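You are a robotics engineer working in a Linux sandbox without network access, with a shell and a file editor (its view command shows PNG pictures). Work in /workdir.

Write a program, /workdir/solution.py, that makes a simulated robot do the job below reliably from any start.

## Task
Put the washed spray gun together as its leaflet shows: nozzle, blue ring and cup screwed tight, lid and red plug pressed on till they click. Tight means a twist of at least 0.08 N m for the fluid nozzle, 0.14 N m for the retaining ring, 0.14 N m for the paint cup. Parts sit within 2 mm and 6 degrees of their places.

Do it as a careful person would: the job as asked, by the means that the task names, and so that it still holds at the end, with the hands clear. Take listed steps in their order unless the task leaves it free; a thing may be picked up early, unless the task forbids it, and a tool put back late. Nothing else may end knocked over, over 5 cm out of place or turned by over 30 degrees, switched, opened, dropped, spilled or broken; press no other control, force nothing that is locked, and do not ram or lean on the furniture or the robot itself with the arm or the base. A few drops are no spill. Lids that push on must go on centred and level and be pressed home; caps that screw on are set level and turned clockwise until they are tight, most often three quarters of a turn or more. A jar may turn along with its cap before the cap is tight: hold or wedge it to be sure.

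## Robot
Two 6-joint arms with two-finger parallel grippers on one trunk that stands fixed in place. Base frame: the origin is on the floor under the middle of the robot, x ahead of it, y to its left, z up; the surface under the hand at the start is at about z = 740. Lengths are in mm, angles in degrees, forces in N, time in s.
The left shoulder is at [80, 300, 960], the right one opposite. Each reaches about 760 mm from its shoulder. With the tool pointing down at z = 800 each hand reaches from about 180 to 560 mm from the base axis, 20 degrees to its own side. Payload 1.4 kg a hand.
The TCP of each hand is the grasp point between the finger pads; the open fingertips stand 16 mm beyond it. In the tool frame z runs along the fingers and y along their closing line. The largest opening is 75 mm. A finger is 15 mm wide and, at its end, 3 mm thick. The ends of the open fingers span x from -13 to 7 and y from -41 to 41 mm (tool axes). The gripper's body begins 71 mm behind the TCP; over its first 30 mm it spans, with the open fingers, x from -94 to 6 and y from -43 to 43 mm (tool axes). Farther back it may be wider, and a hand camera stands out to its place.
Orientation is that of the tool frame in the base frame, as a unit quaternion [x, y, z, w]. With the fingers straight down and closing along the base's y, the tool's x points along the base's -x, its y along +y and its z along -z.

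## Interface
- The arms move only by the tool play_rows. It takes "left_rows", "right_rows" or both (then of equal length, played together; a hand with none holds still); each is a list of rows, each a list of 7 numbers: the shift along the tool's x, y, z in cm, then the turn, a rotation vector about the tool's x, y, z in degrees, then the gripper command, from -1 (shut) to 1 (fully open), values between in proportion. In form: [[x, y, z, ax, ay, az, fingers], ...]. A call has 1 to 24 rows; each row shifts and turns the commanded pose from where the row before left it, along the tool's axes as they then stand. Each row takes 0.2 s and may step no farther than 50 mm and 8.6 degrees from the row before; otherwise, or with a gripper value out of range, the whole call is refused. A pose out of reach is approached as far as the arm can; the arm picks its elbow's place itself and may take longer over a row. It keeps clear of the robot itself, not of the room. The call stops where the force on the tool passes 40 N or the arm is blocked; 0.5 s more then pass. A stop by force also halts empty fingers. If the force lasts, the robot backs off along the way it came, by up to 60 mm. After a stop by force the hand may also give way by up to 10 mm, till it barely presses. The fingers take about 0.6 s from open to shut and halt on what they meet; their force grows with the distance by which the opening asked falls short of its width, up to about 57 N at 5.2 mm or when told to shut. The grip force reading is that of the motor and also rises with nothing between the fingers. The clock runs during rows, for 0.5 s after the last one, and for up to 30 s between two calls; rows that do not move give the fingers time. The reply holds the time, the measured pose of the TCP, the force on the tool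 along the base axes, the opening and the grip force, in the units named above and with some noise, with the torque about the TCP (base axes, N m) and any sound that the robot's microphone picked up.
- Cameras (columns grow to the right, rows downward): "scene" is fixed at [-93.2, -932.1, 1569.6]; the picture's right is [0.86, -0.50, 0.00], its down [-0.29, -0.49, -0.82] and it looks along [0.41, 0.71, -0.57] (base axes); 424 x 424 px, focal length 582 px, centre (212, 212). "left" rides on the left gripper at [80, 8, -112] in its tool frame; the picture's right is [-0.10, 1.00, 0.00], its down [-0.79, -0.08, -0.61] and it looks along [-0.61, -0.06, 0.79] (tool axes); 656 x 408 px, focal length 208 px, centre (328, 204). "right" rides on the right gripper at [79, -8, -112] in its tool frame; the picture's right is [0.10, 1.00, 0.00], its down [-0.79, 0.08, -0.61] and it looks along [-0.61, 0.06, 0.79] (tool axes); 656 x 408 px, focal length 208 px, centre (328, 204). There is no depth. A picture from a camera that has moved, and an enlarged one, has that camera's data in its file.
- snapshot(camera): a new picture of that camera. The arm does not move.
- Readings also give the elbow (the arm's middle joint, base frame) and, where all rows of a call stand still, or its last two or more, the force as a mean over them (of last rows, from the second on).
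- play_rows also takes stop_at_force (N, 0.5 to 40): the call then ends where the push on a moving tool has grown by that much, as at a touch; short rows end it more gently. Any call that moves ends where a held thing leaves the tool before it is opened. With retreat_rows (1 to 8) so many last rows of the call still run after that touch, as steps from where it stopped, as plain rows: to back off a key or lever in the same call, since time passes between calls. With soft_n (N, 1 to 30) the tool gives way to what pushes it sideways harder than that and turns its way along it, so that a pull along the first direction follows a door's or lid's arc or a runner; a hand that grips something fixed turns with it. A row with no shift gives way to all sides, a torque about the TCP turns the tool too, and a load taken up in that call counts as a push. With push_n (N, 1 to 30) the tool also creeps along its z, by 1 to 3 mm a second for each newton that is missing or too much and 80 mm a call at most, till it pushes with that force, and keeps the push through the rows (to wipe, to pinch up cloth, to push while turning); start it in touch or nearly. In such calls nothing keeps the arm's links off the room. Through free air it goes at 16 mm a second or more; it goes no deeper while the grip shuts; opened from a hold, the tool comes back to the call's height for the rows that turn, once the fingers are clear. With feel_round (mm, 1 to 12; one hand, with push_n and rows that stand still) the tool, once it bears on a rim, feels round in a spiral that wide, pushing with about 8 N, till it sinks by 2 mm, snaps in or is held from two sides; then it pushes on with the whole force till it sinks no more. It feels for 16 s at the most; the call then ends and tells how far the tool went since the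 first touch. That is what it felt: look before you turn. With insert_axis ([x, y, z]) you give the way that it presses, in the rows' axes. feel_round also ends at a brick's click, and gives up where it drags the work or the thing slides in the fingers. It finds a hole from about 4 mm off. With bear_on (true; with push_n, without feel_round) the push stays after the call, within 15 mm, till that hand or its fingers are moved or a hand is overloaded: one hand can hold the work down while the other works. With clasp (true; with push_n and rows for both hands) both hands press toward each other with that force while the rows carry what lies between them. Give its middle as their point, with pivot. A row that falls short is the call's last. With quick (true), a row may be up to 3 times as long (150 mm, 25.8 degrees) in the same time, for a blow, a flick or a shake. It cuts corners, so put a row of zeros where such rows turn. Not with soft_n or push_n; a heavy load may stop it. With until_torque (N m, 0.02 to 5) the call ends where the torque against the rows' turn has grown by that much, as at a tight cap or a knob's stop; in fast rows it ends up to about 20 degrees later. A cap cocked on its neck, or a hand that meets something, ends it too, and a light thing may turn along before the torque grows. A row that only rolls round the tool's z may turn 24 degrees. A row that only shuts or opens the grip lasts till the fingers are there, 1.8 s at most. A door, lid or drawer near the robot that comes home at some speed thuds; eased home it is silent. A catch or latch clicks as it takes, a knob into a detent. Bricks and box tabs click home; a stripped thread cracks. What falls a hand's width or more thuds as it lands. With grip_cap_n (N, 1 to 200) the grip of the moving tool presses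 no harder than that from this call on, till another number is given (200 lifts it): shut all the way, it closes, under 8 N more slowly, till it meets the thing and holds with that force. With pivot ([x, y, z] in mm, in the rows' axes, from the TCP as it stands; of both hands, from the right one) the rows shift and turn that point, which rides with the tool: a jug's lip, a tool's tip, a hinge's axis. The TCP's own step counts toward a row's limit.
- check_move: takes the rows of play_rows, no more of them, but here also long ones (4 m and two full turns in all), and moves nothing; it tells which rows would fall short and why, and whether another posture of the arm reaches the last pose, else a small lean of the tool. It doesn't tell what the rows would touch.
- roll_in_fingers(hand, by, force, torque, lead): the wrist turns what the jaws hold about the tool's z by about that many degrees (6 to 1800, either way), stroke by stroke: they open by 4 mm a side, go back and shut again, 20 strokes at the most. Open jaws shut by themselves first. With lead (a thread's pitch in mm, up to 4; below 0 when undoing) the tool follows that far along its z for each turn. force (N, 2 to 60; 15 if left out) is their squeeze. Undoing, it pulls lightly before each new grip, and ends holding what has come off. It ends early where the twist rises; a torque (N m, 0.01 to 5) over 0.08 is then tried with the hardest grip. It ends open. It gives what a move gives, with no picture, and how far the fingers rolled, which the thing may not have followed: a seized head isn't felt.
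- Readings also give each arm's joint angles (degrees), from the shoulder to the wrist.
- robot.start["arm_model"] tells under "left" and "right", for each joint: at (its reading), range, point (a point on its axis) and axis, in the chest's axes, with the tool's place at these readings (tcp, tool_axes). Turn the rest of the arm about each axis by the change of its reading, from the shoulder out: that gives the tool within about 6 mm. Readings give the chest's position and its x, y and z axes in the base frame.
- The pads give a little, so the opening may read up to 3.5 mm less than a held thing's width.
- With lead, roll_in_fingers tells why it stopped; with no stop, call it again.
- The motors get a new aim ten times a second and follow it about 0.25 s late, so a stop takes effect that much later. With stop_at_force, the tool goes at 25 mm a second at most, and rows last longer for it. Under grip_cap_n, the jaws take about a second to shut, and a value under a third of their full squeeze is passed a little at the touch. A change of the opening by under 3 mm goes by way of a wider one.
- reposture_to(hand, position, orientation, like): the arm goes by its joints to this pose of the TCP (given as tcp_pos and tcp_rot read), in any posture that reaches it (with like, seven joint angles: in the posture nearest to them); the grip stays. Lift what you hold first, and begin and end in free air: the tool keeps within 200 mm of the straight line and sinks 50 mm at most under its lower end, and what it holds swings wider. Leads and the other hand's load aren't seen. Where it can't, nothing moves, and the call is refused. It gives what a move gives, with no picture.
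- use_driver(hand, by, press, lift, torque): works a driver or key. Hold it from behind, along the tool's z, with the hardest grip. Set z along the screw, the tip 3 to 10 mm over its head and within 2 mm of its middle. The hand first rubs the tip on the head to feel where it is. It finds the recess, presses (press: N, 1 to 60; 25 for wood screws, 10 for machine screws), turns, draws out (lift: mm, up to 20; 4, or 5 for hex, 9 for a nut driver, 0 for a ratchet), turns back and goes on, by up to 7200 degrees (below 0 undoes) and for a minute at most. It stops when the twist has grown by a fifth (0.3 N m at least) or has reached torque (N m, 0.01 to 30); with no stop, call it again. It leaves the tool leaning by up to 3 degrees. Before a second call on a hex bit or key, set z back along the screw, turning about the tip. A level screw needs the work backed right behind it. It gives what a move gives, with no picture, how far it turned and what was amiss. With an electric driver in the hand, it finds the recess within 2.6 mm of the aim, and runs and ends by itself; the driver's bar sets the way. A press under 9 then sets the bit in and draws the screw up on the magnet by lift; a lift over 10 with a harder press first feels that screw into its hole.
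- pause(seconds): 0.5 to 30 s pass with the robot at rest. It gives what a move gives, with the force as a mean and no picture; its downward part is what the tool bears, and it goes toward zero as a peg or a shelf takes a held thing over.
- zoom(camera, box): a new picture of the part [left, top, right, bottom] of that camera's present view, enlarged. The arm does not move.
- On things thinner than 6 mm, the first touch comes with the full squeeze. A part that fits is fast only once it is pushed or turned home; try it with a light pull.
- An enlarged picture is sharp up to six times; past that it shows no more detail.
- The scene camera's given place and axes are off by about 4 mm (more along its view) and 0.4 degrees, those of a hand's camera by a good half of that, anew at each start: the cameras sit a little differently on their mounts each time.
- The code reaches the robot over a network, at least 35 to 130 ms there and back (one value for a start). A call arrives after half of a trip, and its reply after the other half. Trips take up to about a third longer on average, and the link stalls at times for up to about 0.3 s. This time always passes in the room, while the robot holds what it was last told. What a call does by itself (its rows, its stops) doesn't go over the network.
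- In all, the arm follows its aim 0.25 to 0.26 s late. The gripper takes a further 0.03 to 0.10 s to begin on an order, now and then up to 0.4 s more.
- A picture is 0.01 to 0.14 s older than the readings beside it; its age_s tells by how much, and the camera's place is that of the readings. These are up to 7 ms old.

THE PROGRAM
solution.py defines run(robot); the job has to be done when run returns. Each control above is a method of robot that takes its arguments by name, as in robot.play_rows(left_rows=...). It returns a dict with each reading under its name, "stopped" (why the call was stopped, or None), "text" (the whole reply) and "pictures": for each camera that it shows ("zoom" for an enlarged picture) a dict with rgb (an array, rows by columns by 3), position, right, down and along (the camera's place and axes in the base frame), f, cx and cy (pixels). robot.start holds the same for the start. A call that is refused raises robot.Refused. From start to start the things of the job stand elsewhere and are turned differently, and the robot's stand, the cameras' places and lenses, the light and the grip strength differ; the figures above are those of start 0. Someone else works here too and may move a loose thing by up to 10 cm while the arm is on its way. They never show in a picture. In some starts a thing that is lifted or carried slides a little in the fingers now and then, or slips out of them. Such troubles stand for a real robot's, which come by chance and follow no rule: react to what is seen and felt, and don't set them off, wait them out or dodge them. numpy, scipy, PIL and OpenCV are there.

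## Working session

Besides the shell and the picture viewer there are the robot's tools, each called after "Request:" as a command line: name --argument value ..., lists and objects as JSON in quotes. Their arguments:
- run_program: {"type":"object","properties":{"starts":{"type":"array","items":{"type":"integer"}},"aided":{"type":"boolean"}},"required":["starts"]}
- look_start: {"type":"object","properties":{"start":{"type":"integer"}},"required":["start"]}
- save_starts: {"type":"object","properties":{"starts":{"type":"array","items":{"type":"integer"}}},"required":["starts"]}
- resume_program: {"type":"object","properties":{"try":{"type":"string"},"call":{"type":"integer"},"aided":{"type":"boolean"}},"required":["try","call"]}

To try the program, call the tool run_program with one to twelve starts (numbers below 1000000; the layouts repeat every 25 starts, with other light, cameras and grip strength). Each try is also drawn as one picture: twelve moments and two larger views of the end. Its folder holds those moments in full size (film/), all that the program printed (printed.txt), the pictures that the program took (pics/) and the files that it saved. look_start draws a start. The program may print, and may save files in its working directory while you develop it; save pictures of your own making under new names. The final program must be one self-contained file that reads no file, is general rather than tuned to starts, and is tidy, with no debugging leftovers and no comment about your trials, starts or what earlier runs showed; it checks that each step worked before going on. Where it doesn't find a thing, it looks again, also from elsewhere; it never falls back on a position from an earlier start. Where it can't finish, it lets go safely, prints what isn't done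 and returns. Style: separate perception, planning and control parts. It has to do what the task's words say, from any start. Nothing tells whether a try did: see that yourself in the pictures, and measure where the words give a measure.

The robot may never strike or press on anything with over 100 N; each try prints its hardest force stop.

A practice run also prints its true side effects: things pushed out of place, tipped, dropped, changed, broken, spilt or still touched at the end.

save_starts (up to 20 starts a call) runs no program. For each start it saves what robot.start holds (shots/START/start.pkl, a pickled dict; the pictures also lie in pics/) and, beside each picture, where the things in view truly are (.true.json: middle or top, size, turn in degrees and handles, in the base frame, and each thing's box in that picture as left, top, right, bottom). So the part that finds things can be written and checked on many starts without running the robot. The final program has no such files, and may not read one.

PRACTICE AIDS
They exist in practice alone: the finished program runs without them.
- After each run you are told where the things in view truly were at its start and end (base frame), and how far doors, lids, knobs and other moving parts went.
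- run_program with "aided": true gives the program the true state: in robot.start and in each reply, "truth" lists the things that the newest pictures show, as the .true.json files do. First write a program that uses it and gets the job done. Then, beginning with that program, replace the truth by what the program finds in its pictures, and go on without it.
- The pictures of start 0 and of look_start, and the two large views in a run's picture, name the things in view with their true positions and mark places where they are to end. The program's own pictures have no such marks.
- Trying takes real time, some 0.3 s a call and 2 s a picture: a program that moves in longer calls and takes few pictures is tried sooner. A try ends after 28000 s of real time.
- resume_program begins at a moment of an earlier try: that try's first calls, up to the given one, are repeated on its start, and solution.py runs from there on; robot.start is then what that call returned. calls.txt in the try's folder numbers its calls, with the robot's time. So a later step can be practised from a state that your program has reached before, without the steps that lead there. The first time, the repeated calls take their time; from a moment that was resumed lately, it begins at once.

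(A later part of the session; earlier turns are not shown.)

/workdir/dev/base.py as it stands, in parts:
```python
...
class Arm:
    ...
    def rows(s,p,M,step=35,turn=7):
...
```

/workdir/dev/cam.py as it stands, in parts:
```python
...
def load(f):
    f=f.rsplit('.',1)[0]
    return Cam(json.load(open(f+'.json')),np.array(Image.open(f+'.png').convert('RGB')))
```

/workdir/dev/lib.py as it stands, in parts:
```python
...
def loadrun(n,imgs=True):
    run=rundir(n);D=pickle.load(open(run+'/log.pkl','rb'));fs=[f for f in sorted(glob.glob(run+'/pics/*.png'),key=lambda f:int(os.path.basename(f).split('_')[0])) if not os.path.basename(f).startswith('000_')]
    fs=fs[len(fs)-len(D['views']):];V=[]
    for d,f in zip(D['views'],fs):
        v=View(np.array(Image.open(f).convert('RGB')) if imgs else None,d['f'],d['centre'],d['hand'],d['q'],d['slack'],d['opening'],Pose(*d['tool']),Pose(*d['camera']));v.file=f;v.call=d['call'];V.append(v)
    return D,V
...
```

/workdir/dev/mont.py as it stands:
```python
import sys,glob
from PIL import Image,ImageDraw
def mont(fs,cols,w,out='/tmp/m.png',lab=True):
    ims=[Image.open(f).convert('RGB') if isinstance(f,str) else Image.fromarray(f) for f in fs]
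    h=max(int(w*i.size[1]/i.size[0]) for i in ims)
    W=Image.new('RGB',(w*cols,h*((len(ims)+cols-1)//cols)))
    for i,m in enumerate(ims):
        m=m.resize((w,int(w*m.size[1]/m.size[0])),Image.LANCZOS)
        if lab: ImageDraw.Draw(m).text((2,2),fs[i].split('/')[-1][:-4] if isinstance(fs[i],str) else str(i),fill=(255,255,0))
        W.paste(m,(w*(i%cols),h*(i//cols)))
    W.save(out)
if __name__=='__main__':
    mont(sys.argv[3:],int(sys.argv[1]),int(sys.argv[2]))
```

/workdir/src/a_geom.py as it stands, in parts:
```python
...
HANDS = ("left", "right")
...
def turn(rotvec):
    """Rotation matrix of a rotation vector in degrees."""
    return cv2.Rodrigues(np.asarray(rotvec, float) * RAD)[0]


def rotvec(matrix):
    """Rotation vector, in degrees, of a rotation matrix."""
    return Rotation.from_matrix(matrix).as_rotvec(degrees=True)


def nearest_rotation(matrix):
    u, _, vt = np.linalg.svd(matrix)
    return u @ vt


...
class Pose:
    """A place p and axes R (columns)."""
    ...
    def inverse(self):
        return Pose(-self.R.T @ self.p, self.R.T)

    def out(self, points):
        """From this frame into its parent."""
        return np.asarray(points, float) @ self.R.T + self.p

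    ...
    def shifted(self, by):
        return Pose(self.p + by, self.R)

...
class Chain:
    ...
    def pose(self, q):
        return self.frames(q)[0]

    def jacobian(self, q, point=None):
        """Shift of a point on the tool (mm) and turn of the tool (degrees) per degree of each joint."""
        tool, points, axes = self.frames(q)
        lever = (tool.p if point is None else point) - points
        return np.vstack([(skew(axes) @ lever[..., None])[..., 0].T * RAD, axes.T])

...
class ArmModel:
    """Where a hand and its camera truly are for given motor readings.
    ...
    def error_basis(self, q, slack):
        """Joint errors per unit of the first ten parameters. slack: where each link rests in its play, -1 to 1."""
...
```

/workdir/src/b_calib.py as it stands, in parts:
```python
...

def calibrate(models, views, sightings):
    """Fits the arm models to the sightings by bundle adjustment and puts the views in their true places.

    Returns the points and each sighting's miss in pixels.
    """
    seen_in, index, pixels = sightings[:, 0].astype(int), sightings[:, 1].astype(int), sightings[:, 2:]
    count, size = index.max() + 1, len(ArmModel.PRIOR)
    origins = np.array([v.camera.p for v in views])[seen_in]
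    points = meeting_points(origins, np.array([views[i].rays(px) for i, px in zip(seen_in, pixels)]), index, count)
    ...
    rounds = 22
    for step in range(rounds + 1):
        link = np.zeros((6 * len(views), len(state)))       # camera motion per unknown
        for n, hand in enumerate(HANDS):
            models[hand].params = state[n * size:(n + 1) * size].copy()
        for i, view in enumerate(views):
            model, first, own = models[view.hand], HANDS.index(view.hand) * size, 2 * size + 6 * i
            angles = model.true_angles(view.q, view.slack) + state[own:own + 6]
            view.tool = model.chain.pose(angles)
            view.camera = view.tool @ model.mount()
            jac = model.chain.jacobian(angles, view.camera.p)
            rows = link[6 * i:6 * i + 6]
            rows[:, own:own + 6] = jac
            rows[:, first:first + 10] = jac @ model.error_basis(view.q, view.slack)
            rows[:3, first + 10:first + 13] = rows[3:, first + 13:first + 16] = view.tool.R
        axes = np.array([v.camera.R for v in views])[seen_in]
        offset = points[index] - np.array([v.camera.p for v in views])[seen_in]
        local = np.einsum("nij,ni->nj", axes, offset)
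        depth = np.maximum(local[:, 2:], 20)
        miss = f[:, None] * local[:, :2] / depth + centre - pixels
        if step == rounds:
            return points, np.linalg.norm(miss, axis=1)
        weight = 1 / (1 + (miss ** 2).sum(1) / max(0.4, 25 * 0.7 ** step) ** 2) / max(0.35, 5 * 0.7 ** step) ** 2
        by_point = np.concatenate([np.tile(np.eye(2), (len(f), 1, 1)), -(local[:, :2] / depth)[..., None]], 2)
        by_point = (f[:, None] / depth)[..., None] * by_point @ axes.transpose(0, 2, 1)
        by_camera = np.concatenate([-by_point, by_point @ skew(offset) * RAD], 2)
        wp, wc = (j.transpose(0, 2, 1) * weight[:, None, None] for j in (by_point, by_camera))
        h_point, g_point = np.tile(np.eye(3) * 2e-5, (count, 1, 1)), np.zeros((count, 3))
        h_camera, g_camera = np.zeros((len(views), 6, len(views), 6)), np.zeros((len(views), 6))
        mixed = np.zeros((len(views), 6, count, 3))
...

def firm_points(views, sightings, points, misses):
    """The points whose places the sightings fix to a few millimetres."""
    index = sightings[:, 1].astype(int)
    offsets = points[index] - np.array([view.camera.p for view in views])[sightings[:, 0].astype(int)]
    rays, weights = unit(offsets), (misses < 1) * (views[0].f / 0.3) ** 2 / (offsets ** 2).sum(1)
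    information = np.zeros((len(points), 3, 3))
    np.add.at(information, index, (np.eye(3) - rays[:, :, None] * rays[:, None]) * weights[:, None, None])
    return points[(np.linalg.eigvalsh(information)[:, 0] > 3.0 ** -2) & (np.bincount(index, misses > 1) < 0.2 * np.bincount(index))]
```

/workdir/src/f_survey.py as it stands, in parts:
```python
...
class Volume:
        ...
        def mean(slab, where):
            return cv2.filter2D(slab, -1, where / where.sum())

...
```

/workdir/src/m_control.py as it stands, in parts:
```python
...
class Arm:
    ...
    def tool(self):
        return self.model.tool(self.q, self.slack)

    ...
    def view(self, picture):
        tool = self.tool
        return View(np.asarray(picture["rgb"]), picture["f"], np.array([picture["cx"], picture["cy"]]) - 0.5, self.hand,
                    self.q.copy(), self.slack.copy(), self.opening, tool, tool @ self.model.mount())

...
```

```bash
cd /workdir && cat > dev/err.py <<'E'
exec(open('dev/lib.py').read())
A=pickle.load(open('cache/align.pkl','rb'))
def errs(s):
    D,V=loadrun(f'24_{s}',False);C=pickle.load(open(f'cache/cal{s}.pkl','rb'));T=pickle.load(open(f'cache/tab{s}.pkl','rb'))
    st=pickle.load(open(f'shots/{s}/start.pkl','rb'));M={h:ArmModel(st,h) for h in HANDS};G=Pose(*A[s]).inverse()@Pose(*T['stand']);out=[]
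    for v,c in zip(V,C['views']):
        m=M[v.hand];read=m.chain.pose(v.q);true=G@Pose(*c[2:])@m.given_mount.inverse();out.append((v,read,true,m))
    return out
if __name__=='__main__':
  for s in map(int,sys.argv[1:]):
    for v,read,true,m in errs(s):
        e=true.p-read.p;r=rotvec(true.R@read.R.T);Z=turn([0,0,-v.q[0]])
        print(v.hand[0],v.q.round(0),'base',e.round(1),r.round(1),'arm',(e@Z).round(1),(r@Z).round(1),'tool',(e@read.R).round(1),(r@read.R).round(1))
E
python3 dev/err.py 3 0
```

```text
l [ -5. -32. 140.  26.  80. -10.] base [-5.8 -1.3 15.3] [ 0.5 -6.1 -1.2] arm [-5.9 -0.8 15.3] [ 0.1 -6.1 -1.2] tool [ -7.3  -2.2 -14.5] [-0.2 -5.9  1.9]
l [ 35. -24. 129.  19.  98. -44.] base [-12.8  -9.   16.3] [-2.6 -4.8 -1.1] arm [ -5.3 -14.7  16.3] [ 0.7 -5.4 -1.1] tool [-16.3  -1.8 -15.5] [-3.5 -4.3  0.4]
l [ 46. -32. 148.  20. 120.  79.] base [-11.4 -12.7  15.7] [-3.4 -3.7 -1.1] arm [  1.1 -17.1  15.7] [ 0.2 -5.  -1.1] tool [  7.  -13.2 -17.8] [ 4.8 -0.4 -1.7]
l [28. 18. 88. 74. 90. 23.] base [ -3.4 -13.2  -1.1] [-3.4 -4.8 -0.8] arm [  3.1 -13.2  -1.1] [-0.7 -5.8 -0.8] tool [  2.3 -13.4   1.1] [ 3.  -5.1  0.8]
l [36. 24. 72. 65. 99. 25.] base [ -5.6 -14.3   5.6] [-3.4 -4.1 -1.1] arm [  3.9 -14.8   5.6] [-0.3 -5.3 -1.1] tool [  0.8 -15.1  -6.2] [ 2.9 -4.6  0.1]
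l [ 36. -12. 110.  36.  84.  -7.] base [-10.6 -11.4  14.8] [-2.9 -5.  -1. ] arm [ -1.9 -15.5  14.8] [ 0.6 -5.7 -1. ] tool [-11.2 -15.5  -9.9] [-0.3 -5.5  1.7]
l [17. 37. 55. 71. 93. 11.] base [-2.1 -8.4  5.4] [-2.1 -5.1 -1.1] arm [ 0.4 -8.7  5.4] [-0.6 -5.5 -1.1] tool [-0.2 -8.6 -5.5] [ 1.9 -5.3  0.6]
l [  9.   9. 103.  12.  98. -20.] base [-9.1 -3.9 17.9] [-0.4 -5.4 -1.4] arm [-8.3 -5.3 17.9] [ 0.4 -5.4 -1.4] tool [-10.6   0.6 -17.5] [-1.  -5.4  0.4]
l [-16.  15.  88.  45.  62.   1.] base [-5.4  4.7 12.1] [ 1.3 -6.1 -1. ] arm [-3.9  6.1 12.1] [-0.4 -6.3 -1. ] tool [ -3.   -0.4 -13.8] [ 1.  -5.3  3.5]
l [-32.   7. 101.  36.  37. -29.] base [-11.2   7.5  12.1] [ 2.8 -6.  -0.7] arm [-5.5 12.3 12.1] [-0.8 -6.6 -0.7] tool [ -3.8  -1.3 -17.6] [-1.  -3.9  5.3]
l [  5.   1. 109.  54.  76. -63.] base [-1.7 -2.3  6.8] [-1.2 -6.2 -0.8] arm [-1.4 -2.4  6.8] [-0.6 -6.3 -0.8] tool [-3.8 -1.4 -6.1] [-4.9 -3.4  2.1]
l [ 20. -35. 116.  63. 111.  57.] base [-6.2 -9.5 13.1] [-2.2 -5.1 -1.1] arm [ -2.7 -11.   13.1] [-0.4 -5.5 -1.1] tool [  1.9  -7.8 -15.3] [ 5.  -2.1 -1.4]
r [ -5. -32. 140.  26.  80. -10.] base [-1.   3.8 -0.7] [ 3.1  2.1 -3.4] arm [-0.6  3.9 -0.7] [ 3.2  1.9 -3.4] tool [0.7 4.  0.3] [0.1 1.6 4.8]
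r [ 35. -24. 130.  18.  98. -44.] base [-2.5  0.3 -5.6] [ 1.3  2.6 -2.8] arm [-2.2 -1.1 -5.6] [-0.4  2.9 -2.8] tool [2.7 5.3 1.4] [-0.7  2.   3.5]
r [ 46. -32. 149.  20. 120.  79.] base [ 4.2 -3.5  0. ] [ 1.3  0.7 -2.8] arm [5.4 0.5 0. ] [ 0.4  1.4 -2.8] tool [-4.5 -0.6  3. ] [ 1.3 -0.7  2.9]
r [28. 18. 88. 74. 90. 23.] base [1.7 0.6 0.5] [-1.4  0.8 -4.4] arm [1.2 1.3 0.5] [-1.6  0.  -4.4] tool [-1.7  0.5 -0.5] [1.4 0.9 4.4]
r [36. 24. 72. 65. 99. 25.] base [ 1.  -0.1 -1.7] [-0.3  1.2 -4.2] arm [ 0.9  0.6 -1.7] [-0.9  0.8 -4.2] tool [-0.4 -0.3  1.9] [1.6 1.2 3.9]
r [ 36. -12. 110.  36.  83.  -7.] base [-2.3  0.9 -3.3] [ 0.1  3.2 -3.3] arm [-2.4 -0.6 -3.3] [-1.7  2.6 -3.3] tool [3.1 2.3 1.6] [0.8 2.2 3.9]
r [17. 37. 56. 71. 93. 12.] base [ 0.3  1.2 -0.3] [ 0.2  1.5 -4.3] arm [-0.1  1.2 -0.3] [-0.2  1.5 -4.3] tool [-0.3  1.2  0.4] [0.9 1.4 4.3]
r [  9.   8. 104.  12.  98. -20.] base [-0.9  3.8 -4.1] [ 3.   1.8 -2.6] arm [-1.5  3.7 -4.1] [ 2.7  2.3 -2.6] tool [1.9 5.1 1.6] [-0.4  1.9  3.9]
r [-16.  14.  89.  45.  62.   2.] base [0.3 3.5 1.4] [ 3.   3.  -3.5] arm [1.3 3.2 1.4] [ 3.7  2.  -3.5] tool [-0.1  3.7  0.3] [0.1 1.4 5.3]
r [-32.   7. 100.  37.  37. -30.] base [-1.   4.2  1.7] [ 4.3  3.7 -2.5] arm [1.4 4.1 1.7] [ 5.6  0.9 -2.5] tool [-0.8  4.6  0.5] [-0.4  0.8  6.1]
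r [  5.   2. 109.  54.  75. -63.] base [-5.6  0.5  0.2] [ 0.2  2.7 -4.5] arm [-5.6  0.   0.2] [ 0.   2.7 -4.5] tool [ 1.2  5.3 -1.4] [-1.   1.3  5. ]
r [ 20. -35. 116.  63. 112.  58.] base [ 2.  -0.6  1.2] [ 1.8  0.3 -3.4] arm [2.1 0.1 1.2] [ 1.6  0.9 -3.4] tool [-2.   1.2  0.5] [1.2 0.2 3.7]
l [ -5. -31. 140.  27.  80. -10.] base [  1.6   0.4 -19. ] [ 2.7  7.4 -0.5] arm [  1.6   0.3 -19. ] [ 3.3  7.1 -0.5] tool [12.5  0.7 14.3] [-0.6  7.7  1.3]
l [ 35. -24. 130.  18.  98. -44.] base [ 11.2  12.8 -24.8] [6.9 5.2 0. ] arm [  1.9  16.9 -24.8] [2.8 8.2 0. ] tool [24.1 -3.3 17.7] [4.3 6.7 3.4]
l [ 46. -31. 149.  19. 120.  79.] base [ 11.8  18.8 -22.5] [ 8.2  4.8 -0.3] arm [ -5.2  21.5 -22.5] [ 2.3  9.2 -0.3] tool [-8.1 21.1 22. ] [-7.2 -0.1  6.2]
l [28. 18. 87. 73. 90. 23.] base [ 2.  14.2  1.2] [ 5.8  5.2 -2.2] arm [-4.8 13.5  1.2] [ 2.7  7.3 -2.2] tool [-0.8 14.3 -1.4] [-5.3  5.7  2.3]
l [36. 24. 72. 65. 99. 25.] base [ 3.9 18.4 -9.3] [ 7.1  4.9 -1.3] arm [-7.8 17.2 -9.3] [ 2.9  8.2 -1.3] tool [ 2.6 18.9  8.8] [-5.3  6.   3.4]
l [ 36. -12. 110.  37.  84.  -6.] base [  6.8  13.9 -22.5] [ 7.2  4.5 -0.4] arm [ -2.6  15.3 -22.5] [ 3.2  7.9 -0.4] tool [19.7 14.7 12.1] [-1.   8.3  1.6]
l [17. 37. 56. 71. 93. 11.] base [-2.8  7.7 -6.6] [ 4.9  6.7 -1.7] arm [-4.9  6.5 -6.6] [ 2.8  7.9 -1.7] tool [5.2 7.4 5.3] [-3.7  7.2  2.8]
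l [  9.   9. 103.  12.  97. -20.] base [  5.9   0.5 -25.1] [ 4.1  7.4 -0.3] arm [  5.7   1.4 -25.1] [ 2.9  7.9 -0.3] tool [16.4 -6.9 18.7] [1.3 7.6 3.5]
l [-16.  15.  88.  45.  62.   2.] base [  2.3  -9.  -13.7] [ 1.   7.1 -0.8] arm [ -0.2  -9.3 -13.7] [ 2.9  6.6 -0.8] tool [ 7.5 -2.6 14.5] [-2.2  6.8 -1.1]
l [-32.   8. 100.  37.  37. -29.] base [ 10.4 -13.5 -15.3] [-1.2  6.5 -0.1] arm [  1.8 -16.9 -15.3] [ 2.3  6.1 -0.1] tool [ 6.7 -3.2 21.6] [ 0.7  5.2 -4. ]
l [  5.   2. 108.  54.  76. -63.] base [-1.   4.9 -8.2] [ 3.2  6.5 -1.3] arm [-1.4  4.8 -8.2] [ 2.7  6.8 -1.3] tool [ 7.4 -0.3  6.1] [5.3 5.1 0.2]
l [ 19. -35. 116.  63. 111.  58.] base [  2.2  10.2 -15. ] [ 5.4  6.9 -0.8] arm [ -1.3  10.4 -15. ] [ 2.8  8.3 -0.8] tool [ 0.6 11.2 14.5] [-6.8  2.2  5.2]
r [ -5. -32. 140.  26.  80. -10.] base [-4.8 -2.1  3.2] [-0.7 -0.6  0.1] arm [-4.9 -1.7  3.2] [-0.8 -0.5  0.1] tool [ 1.2 -1.3 -5.8] [ 0.5 -0.4 -0.6]
r [ 35. -23. 129.  19.  98. -44.] base [-4.4 -3.3  3.9] [-0.8 -0.9 -0.1] arm [-1.7 -5.2  3.9] [-0.1 -1.2 -0.1] tool [ 0.7 -0.9 -6.7] [ 0.8  0.2 -0.8]
r [ 46. -32. 149.  19. 120.  79.] base [-3.9 -0.1  4. ] [-1.  -1.   0.1] arm [-2.6 -2.8  4. ] [-0.  -1.4  0.1] tool [-0.2  0.7 -5.5] [-0.3 -1.1 -0.9]
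r [28. 18. 88. 74. 90. 23.] base [-1.4 -0.1  3.4] [-0.4 -1.2  0.9] arm [-1.2 -0.7  3.4] [ 0.2 -1.2  0.9] tool [ 1.3  0.  -3.4] [ 0.5 -1.1 -0.9]
r [36. 24. 72. 65. 99. 25.] base [-3.1 -0.5  3.6] [-0.7 -1.1  0.6] arm [-2.2 -2.3  3.6] [ 0.1 -1.3  0.6] tool [ 1.6  0.1 -4.5] [ 0.6 -1.  -0.9]
r [ 36. -12. 110.  36.  84.  -7.] base [-3.7 -2.2  3.1] [-0.7 -1.2  0.1] arm [-1.7 -4.   3.1] [ 0.1 -1.4  0.1] tool [ 0.7  1.  -5.2] [ 0.9 -0.3 -1. ]
r [17. 37. 56. 71. 93. 11.] base [-3.  -1.   3.9] [-0.6 -0.9  0.6] arm [-2.5 -1.9  3.9] [-0.3 -1.   0.6] tool [ 1.8 -0.7 -4.6] [ 0.5 -0.8 -0.7]
r [  9.   9. 103.  12.  98. -20.] base [-5.2 -1.2  2.9] [-0.7 -0.4  0.1] arm [-5.  -2.1  2.9] [-0.7 -0.5  0.1] tool [ 1.  -0.9 -6. ] [ 0.4 -0.2 -0.7]
r [-16.  15.  89.  45.  62.   1.] base [-4.2 -2.7  2.2] [-0.7 -0.6  0.1] arm [-4.8 -1.4  2.2] [-0.8 -0.4  0.1] tool [ 1.6 -1.7 -4.9] [ 0.4 -0.5 -0.7]
r [-32.   7. 101.  36.  37. -29.] base [-4.7 -3.8  0.8] [-0.5 -0.5 -0.1] arm [-6.  -0.8  0.8] [-0.7 -0.2 -0.1] tool [ 2.  -1.2 -5.6] [ 0.4 -0.3 -0.6]
r [  5.   1. 109.  54.  76. -63.] base [-2.2 -4.   3.9] [-0.5 -0.7  0.3] arm [-1.9 -4.2  3.9] [-0.4 -0.8  0.3] tool [ 2.9  0.1 -5.3] [ 0.7  0.1 -0.6]
r [ 19. -34. 116.  63. 111.  58.] base [-5.1 -1.   4.4] [-0.8 -0.7  0.2] arm [-4.4 -2.7  4.4] [-0.5 -1.   0.2] tool [-0.6 -2.3 -6.4] [-0.2 -1.  -0.5]
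```

```bash
cd /workdir && cat > dev/cal2.py <<'E'
exec(open('dev/lib.py').read())
A=pickle.load(open('cache/align.pkl','rb'))
src=open('src/b_calib.py').read();src=src[src.index('def calibrate'):src.index('def firm_points')]
src=src.replace("rows[:, first:first + 10] = jac @ model.error_basis(view.q, view.slack)","rows[:, first:first + 10] = jac @ model.error_basis(view.q, view.slack)[:,:10]; rows[:,first+16:first+19]=jac @ model.error_basis(view.q, view.slack)[:,10:] if MODE!='exact' else np.eye(6)[:,:3]")
src=src.replace("view.tool = model.chain.pose(angles)","view.tool = model.chain.pose(angles).shifted(model.params[16:]*(MODE=='exact'))").replace("model.chain.jacobian(angles, view.camera.p)","model.chain.jacobian(angles, view.camera.p-model.params[16:]*(MODE=='exact'))")
src=src.replace("return points, np.linalg.norm(miss, axis=1)","z=(state-prior)/spread;return points,np.linalg.norm(miss,axis=1),(0.4/0.35)**2*np.log1p((miss**2).sum(1)/0.16).sum(),(6.25*np.log1p(z[2*size:]**2/6.25)).sum(),(z[:2*size]**2).sum(),state[2*size:].reshape(-1,6)")
exec(src)
P0,S0=ArmModel.PRIOR.copy(),ArmModel.SPREAD.copy();_eb=ArmModel.error_basis
def eb(s,q,slack):
    b=_eb(s,q,slack)
    if MODE=='exact': return np.c_[b,np.zeros((6,3))]
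    J=s.chain.jacobian(q+(b@s.params[:10] if MODE=='lin_true' else 0))
    return np.c_[b,np.linalg.inv(J)[:,:3]]
ArmModel.error_basis=eb
ArmModel.true_angles=lambda s,q,slack:q+s.error_basis(q,slack)@np.r_[s.params[:10],s.params[16:]]
ArmModel.mount=lambda s:Pose(s.given_mount.p+s.params[10:13],turn(s.params[13:16])@s.given_mount.R)
def fit(s,mode,sc):
    global MODE;MODE=mode
    ArmModel.PRIOR=np.r_[P0,0,0,0];ArmModel.SPREAD=np.r_[S0,sc]
    D,V=loadrun(f'24_{s}',False);C=pickle.load(open(f'cache/cal{s}.pkl','rb'));st=pickle.load(open(f'shots/{s}/start.pkl','rb'));M={h:ArmModel(st,h) for h in HANDS}
    for v in V: v.tool=M[v.hand].chain.pose(v.q);v.camera=v.tool@M[v.hand].given_mount
    X,r,a,b,c,own=calibrate(M,V,C['S']);return M,V,X,(a,b,c),own
if __name__=='__main__':
  for s in map(int,sys.argv[1:]):
    for mode,sc in (('exact',[1e-3]*3),('exact',[12,8,5]),('lin',[12,8,5]),('lin_true',[12,8,5])):
        M,V,X,c,own=fit(s,mode,sc);print(s,mode,np.round(c),round(sum(c)),flush=True)
        for h in HANDS: print('     ',M[h].params)
E
export OMP_NUM_THREADS=1; (python3 dev/cal2.py 3 5 7 > /tmp/a.txt &  python3 dev/cal2.py 0 11 6 > /tmp/b.txt; wait); cat /tmp/a.txt /tmp/b.txt
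```

```text
3 exact [4208.   95.   44.] 4347
      [ 1.9  -0.03  0.06 -5.91 -1.36 -1.12  0.04  0.03  0.25  0.14  0.42 -1.84  0.64 -0.11  0.18  0.05 -0.    0.   -0.  ]
      [-2.55  0.86 -0.45  1.28  0.39  4.34  0.03  0.05  0.29  0.05 -2.34  0.88  0.84 -0.19  0.06  0.    0.   -0.    0.  ]
3 exact [4214.   85.   18.] 4316
      [ -0.16  -0.01  -0.09  -5.79  -1.36  -1.08   0.03   0.03   0.25   0.14   0.27  -1.9    0.48  -0.11   0.16   0.05 -11.16   0.05  -1.59]
      [-0.46  0.89 -0.3   1.08  0.38  4.33  0.03  0.05  0.3   0.06 -2.14  0.9   0.95 -0.17  0.07  0.   11.15 -0.05  1.59]
3 lin [4201.   49.   21.] 4270
      [  0.09   0.11   0.23  -6.07  -1.27  -1.18   0.04   0.03   0.27   0.13   0.18  -1.93   0.06  -0.04   0.11   0.05 -24.25  -2.56   3.39]
      [-0.75  0.84 -0.15  0.98  0.36  4.33  0.03  0.05  0.31  0.08 -2.06  0.82  1.02 -0.16  0.1   0.   -5.47 -1.36  4.08]
3 lin_true [4214.   79.   18.] 4311
      [ -0.19  -0.08   0.11  -5.96  -1.35  -1.08   0.03   0.03   0.26   0.13  -0.03  -1.84   0.05  -0.11   0.17   0.04 -14.06   4.27  -3.04]
      [-0.43  0.82 -0.14  0.98  0.41  4.31  0.03  0.05  0.3   0.06 -2.19  0.89  0.86 -0.18  0.07  0.    8.49  5.6   0.58]
5 exact [4089.   42.   29.] 4160
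      [ 1.52  0.21 -0.5  -2.2  -1.48 -1.06  0.03  0.02  0.24  0.1   1.24 -3.47  1.39  0.26  0.16  0.08 -0.   -0.    0.  ]
      [-1.   -0.08 -0.2   2.02  1.66 -4.44  0.04  0.06  0.42  0.18 -3.02 -1.14  2.75 -0.04  0.14  0.01  0.    0.   -0.  ]
5 exact [4086.   36.   20.] 4143
      [ 0.34  0.28 -0.42 -2.41 -1.47 -1.08  0.03  0.03  0.26  0.1   1.29 -3.44  2.06  0.25  0.17  0.08 -6.78 -0.12  2.1 ]
      [ 0.17 -0.19 -0.33  2.3   1.65 -4.44  0.04  0.05  0.4   0.17 -3.28 -1.2   2.26 -0.07  0.14  0.01  6.46  0.13 -2.1 ]
5 lin [4083.   30.   20.] 4134
      [ 0.53  0.26 -0.34 -2.45 -1.5  -1.06  0.03  0.03  0.27  0.11  1.24 -3.4   1.98  0.24  0.18  0.08  3.1   0.36  1.05]
      [-0.03 -0.05 -0.29  2.29  1.71 -4.47  0.04  0.05  0.38  0.16 -3.21 -1.2   1.84 -0.11  0.13  0.01 14.48  1.23 -2.06]
5 lin_true [4087.   37.   21.] 4144
      [ 0.39  0.29 -0.38 -2.44 -1.46 -1.08  0.03  0.03  0.26  0.1   1.26 -3.43  1.96  0.25  0.17  0.08 -6.71  2.66  1.37]
      [ 0.12 -0.16 -0.33  2.28  1.65 -4.44  0.04  0.05  0.4   0.17 -3.24 -1.2   2.23 -0.07  0.14  0.01  5.94  3.06 -2.75]
7 exact [4663.   33.   20.] 4716
      [-0.75  0.47 -0.43  0.38  1.9  -1.44  0.03  0.04  0.3   0.09  0.68 -1.75  0.11 -0.2  -0.07  0.05  0.   -0.   -0.  ]
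      [ 1.77  0.13 -0.37 -3.33  0.53 -1.28  0.03  0.04  0.3   0.13 -3.45 -0.65  0.59  0.09 -0.14  0.01 -0.    0.    0.  ]
7 exact [4648.   29.   10.] 4687
      [ 0.33  0.21 -0.21  0.45  1.91 -1.48  0.03  0.03  0.28  0.09  0.44 -1.67 -0.02 -0.15 -0.06  0.04  6.1  -1.75 -1.  ]
      [ 0.5  -0.12  0.01 -3.52  0.53 -1.37  0.04  0.04  0.29  0.14 -3.36 -0.94  0.76  0.06 -0.15  0.02 -6.34  1.77  1.  ]
7 lin [4645.   25.   11.] 4682
      [ 0.3   0.22 -0.18  0.43  1.9  -1.48  0.03  0.03  0.28  0.1   0.38 -1.7   0.01 -0.16 -0.05  0.04 -1.61 -0.8  -0.21]
      [  0.5   -0.05   0.04  -3.5    0.53  -1.4    0.04   0.03   0.3    0.14  -3.41  -0.87   0.59   0.06  -0.18   0.02 -13.55   3.24   2.04]
7 lin_true [4648.   29.   10.] 4686
      [ 0.34  0.22 -0.19  0.43  1.91 -1.48  0.03  0.03  0.28  0.09  0.42 -1.67 -0.06 -0.15 -0.06  0.04  5.41 -2.82 -0.94]
      [ 0.48 -0.1   0.02 -3.53  0.52 -1.37  0.04  0.03  0.29  0.14 -3.36 -0.93  0.7   0.07 -0.15  0.02 -7.11  0.91  0.96]
0 exact [3262.  170.   70.] 3502
      [-2.3   0.73 -0.64  6.36  1.62 -1.37  0.03  0.09  0.5   0.18  1.44 -0.73  2.9  -0.5  -0.04  0.02  0.   -0.   -0.  ]
      [ 3.02  0.51 -0.96 -0.03  0.74 -0.74  0.02  0.04  0.25  0.08  0.87  0.61 -1.98 -0.04 -0.21 -0.02 -0.    0.    0.  ]
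0 exact [3214.  122.   22.] 3357
      [-0.03  0.01 -0.53  7.08  1.7  -1.43  0.04  0.06  0.4   0.19  0.6  -0.86  0.98 -0.27 -0.1   0.03 14.11 -4.04 -6.48]
      [  0.35   0.27  -0.04  -0.78   0.78  -0.92   0.03   0.04   0.27   0.1    1.19   0.22  -1.19  -0.05  -0.2   -0.01 -14.03   4.04   6.48]
0 lin [3187.   43.   20.] 3250
      [ -0.01   0.4   -0.23   7.04   1.75  -1.49   0.04   0.05   0.36   0.14   0.35  -0.97  -0.26  -0.17  -0.09   0.03  29.67 -10.13  -4.83]
      [ 0.32  0.2   0.15 -0.88  0.73 -0.86  0.03  0.04  0.28  0.12  1.36  0.07 -0.9  -0.08 -0.17 -0.01  0.24 -0.57  2.84]
0 lin_true [3196.   93.   27.] 3316
      [  0.2    0.21  -0.42   6.79   1.85  -1.41   0.02   0.06   0.41   0.18   0.3   -0.86   0.3   -0.26  -0.01   0.03  22.46 -16.74  -3.25]
      [ 0.17  0.25 -0.03 -0.81  0.78 -0.9   0.03  0.04  0.26  0.1   1.39  0.06 -1.19 -0.08 -0.21 -0.01 -6.98 -8.21  8.02]
11 exact [4526.   61.   13.] 4600
      [-0.74  0.14  0.19  0.33  2.32 -0.5   0.03  0.05  0.3   0.07 -1.83  0.09  2.29  0.17 -0.24 -0.    0.    0.    0.  ]
      [ 0.66 -0.35  0.21 -3.41 -2.    1.47  0.04  0.04  0.26  0.14 -0.68 -1.59  1.05 -0.14 -0.06  0.04 -0.   -0.   -0.  ]
11 exact [4528.   58.   11.] 4596
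      [-0.06  0.21  0.17  0.27  2.32 -0.49  0.03  0.06  0.31  0.07 -1.73  0.08  2.41  0.15 -0.24 -0.    3.45  0.38  0.63]
      [ 0.03 -0.29  0.06 -3.32 -2.    1.5   0.04  0.04  0.26  0.14 -0.75 -1.52  0.97 -0.13 -0.06  0.04 -3.45 -0.39 -0.63]
11 lin [4522.   48.   12.] 4582
      [-0.02  0.18  0.3   0.17  2.26 -0.48  0.03  0.05  0.33  0.08 -1.8   0.13  2.27  0.11 -0.23 -0.   -8.36  0.43  1.78]
      [ -0.02  -0.24   0.16  -3.41  -1.93   1.48   0.04   0.04   0.25   0.13  -0.81  -1.49   0.57  -0.18  -0.07   0.04 -15.66   0.72   1.11]
11 lin_true [4527.   58.   11.] 4595
      [ 0.01  0.19  0.2   0.27  2.32 -0.5   0.03  0.06  0.31  0.07 -1.74  0.07  2.44  0.16 -0.24 -0.    1.15 -0.95  0.22]
      [-0.05 -0.28  0.08 -3.34 -2.    1.51  0.04  0.04  0.26  0.14 -0.78 -1.52  0.85 -0.13 -0.06  0.04 -6.56 -1.53 -1.09]
6 exact [4579.   65.   27.] 4671
      [ 0.63 -0.02  0.09 -1.49 -1.77  1.34  0.05  0.03  0.27  0.17 -0.84 -1.39  1.73  0.03  0.3   0.02 -0.    0.   -0.  ]
      [-2.06  0.38  0.16  1.99 -2.23  0.36  0.04  0.05  0.25  0.09  0.45  0.61  4.56 -0.09  0.08 -0.01  0.   -0.    0.  ]
6 exact [4568.   57.   17.] 4643
      [-0.53  0.23 -0.27 -1.36 -1.78  1.41  0.04  0.03  0.28  0.17 -0.73 -1.52  1.48 -0.01  0.29  0.03 -6.73  1.73 -0.62]
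      [-0.7   0.58 -0.04  1.97 -2.23  0.42  0.04  0.06  0.27  0.08  0.58  0.78  4.73 -0.05  0.09 -0.02  6.72 -1.74  0.62]
6 lin [4570.   52.   19.] 4642
      [  0.     0.16  -0.17  -1.45  -1.77   1.4    0.04   0.03   0.27   0.16  -0.73  -1.56   1.18   0.01   0.29   0.03 -11.55  -2.65  -0.62]
      [-1.22  0.57  0.01  1.94 -2.15  0.4   0.04  0.06  0.25  0.09  0.53  0.75  4.52 -0.07  0.1  -0.02 -3.95 -5.67  0.37]
6 lin_true [4571.   52.   19.] 4642
      [-0.38  0.19 -0.19 -1.38 -1.76  1.41  0.04  0.03  0.28  0.17 -0.82 -1.53  1.48 -0.    0.3   0.03 -1.77  8.57 -0.35]
      [-0.83  0.6   0.01  1.91 -2.21  0.44  0.04  0.06  0.27  0.08  0.48  0.75  4.45 -0.06  0.09 -0.01  9.98  5.43  0.96]
```

```bash
cd /workdir && cat > dev/cal3.py <<'E'
exec(open('dev/cal2.py').read().split("if __name__")[0])
def eb(s,q,slack):
    b=_eb(s,q,slack);K=np.linalg.inv(s.chain.jacobian(q))[:,:3]
    b[:,:6]-=K@s.chain.jacobian(s.chain.at)[:3]
    return np.c_[b,K]
ArmModel.error_basis=eb
def sim(a,b):
    w=np.ones(len(a),bool)
    for _ in range(5):
        ma,mb=a[w].mean(0),b[w].mean(0);R=nearest_rotation((b[w]-mb).T@(a[w]-ma));k=((b[w]-mb)*((a[w]-ma)@R.T)).sum()/((a[w]-ma)**2).sum()
        e=np.linalg.norm(k*(a-ma)@R.T+mb-b,axis=1);w=e<np.percentile(e,70)
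    return k,R,mb-k*R@ma
if __name__=='__main__':
  for s in map(int,sys.argv[1:]):
    M,V,X,c,own=fit(s,'lin',[4,4,4]);C=pickle.load(open(f'cache/cal{s}.pkl','rb'));T=pickle.load(open(f'cache/tab{s}.pkl','rb'))
    Xt=(Pose(*A[s]).inverse()@Pose(*T['stand'])).out(C['X']);k,R,t=sim(Xt,X);p=np.array([475,0,740])
    print(s,np.round(c),round(sum(c)),'scale %.4f'%k,'rot',rotvec(R),'shift',k*R@p+t-p,'own',own.std(0).round(3),flush=True)
    for h in HANDS: print('     ',M[h].params)
E
export OMP_NUM_THREADS=1; (python3 dev/cal3.py 0 1 2 3 4 5 > /tmp/a.txt &  python3 dev/cal3.py 6 7 8 9 10 11 > /tmp/b.txt; wait); cat /tmp/a.txt /tmp/b.txt
```

```text
0 [3194.   44.   12.] 3250 scale 0.9921 rot [-0.36  0.95  0.47] shift [-3.54 -2.34 -6.48] own [0.06 0.02 0.01 0.02 0.03 0.03]
      [-0.03  0.37 -0.22  7.07  1.75 -1.5   0.04  0.05  0.35  0.14  0.37 -0.99 -0.33 -0.17 -0.1   0.02  0.84 -3.38 -0.91]
      [ 0.32  0.2   0.21 -0.91  0.73 -0.86  0.03  0.03  0.29  0.12  1.36  0.06 -0.88 -0.08 -0.17 -0.01  2.67 -0.95  0.62]
1 [2894.   28.    8.] 2930 scale 0.9960 rot [-0.21  0.98 -0.25] shift [-3.01 -0.63 -5.59] own [0.04 0.01 0.01 0.01 0.03 0.04]
      [-0.13  0.15 -0.03  1.73 -1.2  -1.18  0.04  0.04  0.3   0.15  2.39  0.47 -0.36  0.07 -0.1  -0.    2.33  0.04 -0.74]
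      [ 0.34  0.04  0.24  1.28  2.12 -3.46  0.04  0.04  0.32  0.15 -0.   -0.36  0.66 -0.15 -0.12 -0.01  0.62  0.26  1.72]
2 [4917.   24.    4.] 4945 scale 0.9986 rot [-0.05  0.58  0.38] shift [-3.15 -1.93 -4.88] own [0.04 0.01 0.01 0.01 0.03 0.03]
      [ 0.36  0.   -0.55 -0.13  1.34 -0.11  0.04  0.03  0.3   0.14  0.9   0.01  0.42 -0.05 -0.08  0.    0.06  0.36 -0.08]
      [ 0.47 -0.3   0.13  0.82  1.03 -0.68  0.04  0.04  0.29  0.11 -0.17  1.47  0.96  0.05  0.08 -0.03 -0.   -0.1   0.62]
3 [4201.   49.   17.] 4267 scale 0.9986 rot [ 0.05  1.28 -0.04] shift [-8.59 -1.61 -4.04] own [0.07 0.01 0.01 0.01 0.05 0.05]
      [-0.47  0.17  0.18 -6.08 -1.27 -1.17  0.04  0.03  0.26  0.13  0.26 -1.93  0.09 -0.04  0.12  0.04 -0.66 -1.67 -0.22]
      [-0.2   0.88 -0.2   1.    0.37  4.33  0.04  0.05  0.31  0.08 -2.04  0.83  1.01 -0.17  0.1   0.01 -4.43  0.4   3.44]
4 [5173.   36.   16.] 5224 scale 0.9990 rot [ 0.    0.79 -0.05] shift [-6.22  0.2  -5.56] own [0.05 0.02 0.01 0.01 0.04 0.04]
      [ 0.15  0.3  -0.23  1.23  0.79 -0.3   0.03  0.06  0.26  0.09  3.51 -0.64 -0.83  0.15 -0.13  0.02 -2.47  0.82 -0.38]
      [ 0.35 -0.21  0.02 -0.43  0.65 -1.31  0.04  0.04  0.3   0.14  5.33 -0.25 -1.18  0.17 -0.12 -0.01 -1.91 -0.22  1.2 ]
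5 [4085.   32.   21.] 4138 scale 0.9995 rot [ 0.04  0.63 -0.25] shift [-1.48 -1.27 -6.13] own [0.04 0.01 0.01 0.02 0.04 0.04]
      [-0.02  0.27 -0.28 -2.44 -1.47 -1.07  0.03  0.02  0.26  0.1   1.24 -3.4   1.95  0.27  0.18  0.08  4.89 -0.34 -1.48]
      [ 0.53 -0.11 -0.25  2.31  1.67 -4.44  0.04  0.04  0.38  0.17 -3.24 -1.24  1.97 -0.1   0.13  0.01  2.39 -1.5   0.31]
6 [4570.   58.   19.] 4647 scale 1.0024 rot [0.15 1.18 0.11] shift [-9.33 -2.4  -5.19] own [0.06 0.01 0.01 0.02 0.06 0.06]
      [-0.42  0.23 -0.26 -1.39 -1.75  1.4   0.04  0.03  0.27  0.17 -0.73 -1.55  1.35  0.01  0.3   0.02 -1.13 -2.63 -0.16]
      [-0.81  0.61 -0.09  2.   -2.22  0.41  0.04  0.07  0.26  0.08  0.56  0.8   4.76 -0.05  0.07 -0.02 -4.53 -0.44  0.96]
7 [4645.   25.   10.] 4680 scale 0.9973 rot [ 0.07  0.8  -0.1 ] shift [-4.09  0.93 -4.49] own [0.05 0.01 0.01 0.01 0.03 0.04]
      [ 0.54  0.22 -0.19  0.45  1.9  -1.48  0.03  0.03  0.28  0.1   0.37 -1.7  -0.01 -0.15 -0.04  0.05 -1.21  1.25  0.81]
      [ 0.26 -0.02  0.05 -3.52  0.53 -1.39  0.03  0.03  0.3   0.14 -3.37 -0.88  0.59  0.06 -0.18  0.02 -0.1   0.82  0.73]
8 [6289.   26.   11.] 6327 scale 0.9995 rot [0.08 0.59 0.18] shift [-3.55 -1.45 -5.26] own [0.04 0.01 0.01 0.01 0.04 0.04]
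      [-0.06 -0.2  -0.27  0.4  -0.45 -2.17  0.04  0.04  0.28  0.15 -0.96 -0.54 -1.9  -0.05 -0.05  0.02  0.87 -0.42  0.25]
      [-0.2   0.17 -0.84  1.64 -1.02 -1.76  0.03  0.03  0.27  0.11  3.31 -0.98 -3.13  0.19 -0.07  0.01 -0.84 -0.04  0.02]
9 [4783.   54.    6.] 4843 scale 1.0020 rot [0.14 0.81 0.14] shift [-6.09 -1.83 -4.19] own [0.05 0.02 0.01 0.02 0.07 0.04]
      [-0.19 -0.16  0.22 -1.33 -0.28  0.9   0.04  0.03  0.29  0.12  0.7  -0.77 -1.69  0.07 -0.04  0.01 -2.46 -2.5   0.56]
      [-0.38  0.22 -0.2   0.78 -1.52  1.88  0.03  0.05  0.23  0.11  0.02  1.51  0.62  0.19 -0.07 -0.03 -0.93 -1.38  1.27]
10 [5462.   43.    9.] 5514 scale 0.9998 rot [-0.24  0.69  0.94] shift [-1.72 -3.14 -4.72] own [0.04 0.01 0.01 0.01 0.06 0.04]
      [-0.28  0.2  -0.24  0.54 -0.49 -1.33  0.04  0.04  0.28  0.11  2.93 -0.82 -0.47 -0.02 -0.09  0.03  1.81  1.87 -0.08]
      [ 0.4   0.04 -0.27  3.15  0.63 -1.01  0.04  0.01  0.37  0.13 -1.05 -0.72  1.34  0.1  -0.15  0.01  2.76  0.43  1.31]
11 [4523.   50.   13.] 4586 scale 0.9998 rot [0.05 0.85 0.51] shift [-7.36  1.06 -4.82] own [0.05 0.01 0.01 0.01 0.07 0.05]
      [ 0.41  0.18  0.2   0.27  2.28 -0.48  0.03  0.06  0.3   0.08 -1.79  0.11  2.35  0.14 -0.23  0.   -4.93  2.02  1.63]
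      [-0.44 -0.2   0.14 -3.41 -1.94  1.5   0.04  0.04  0.25  0.13 -0.77 -1.53  0.53 -0.18 -0.06  0.04 -0.71  1.51  0.63]
```

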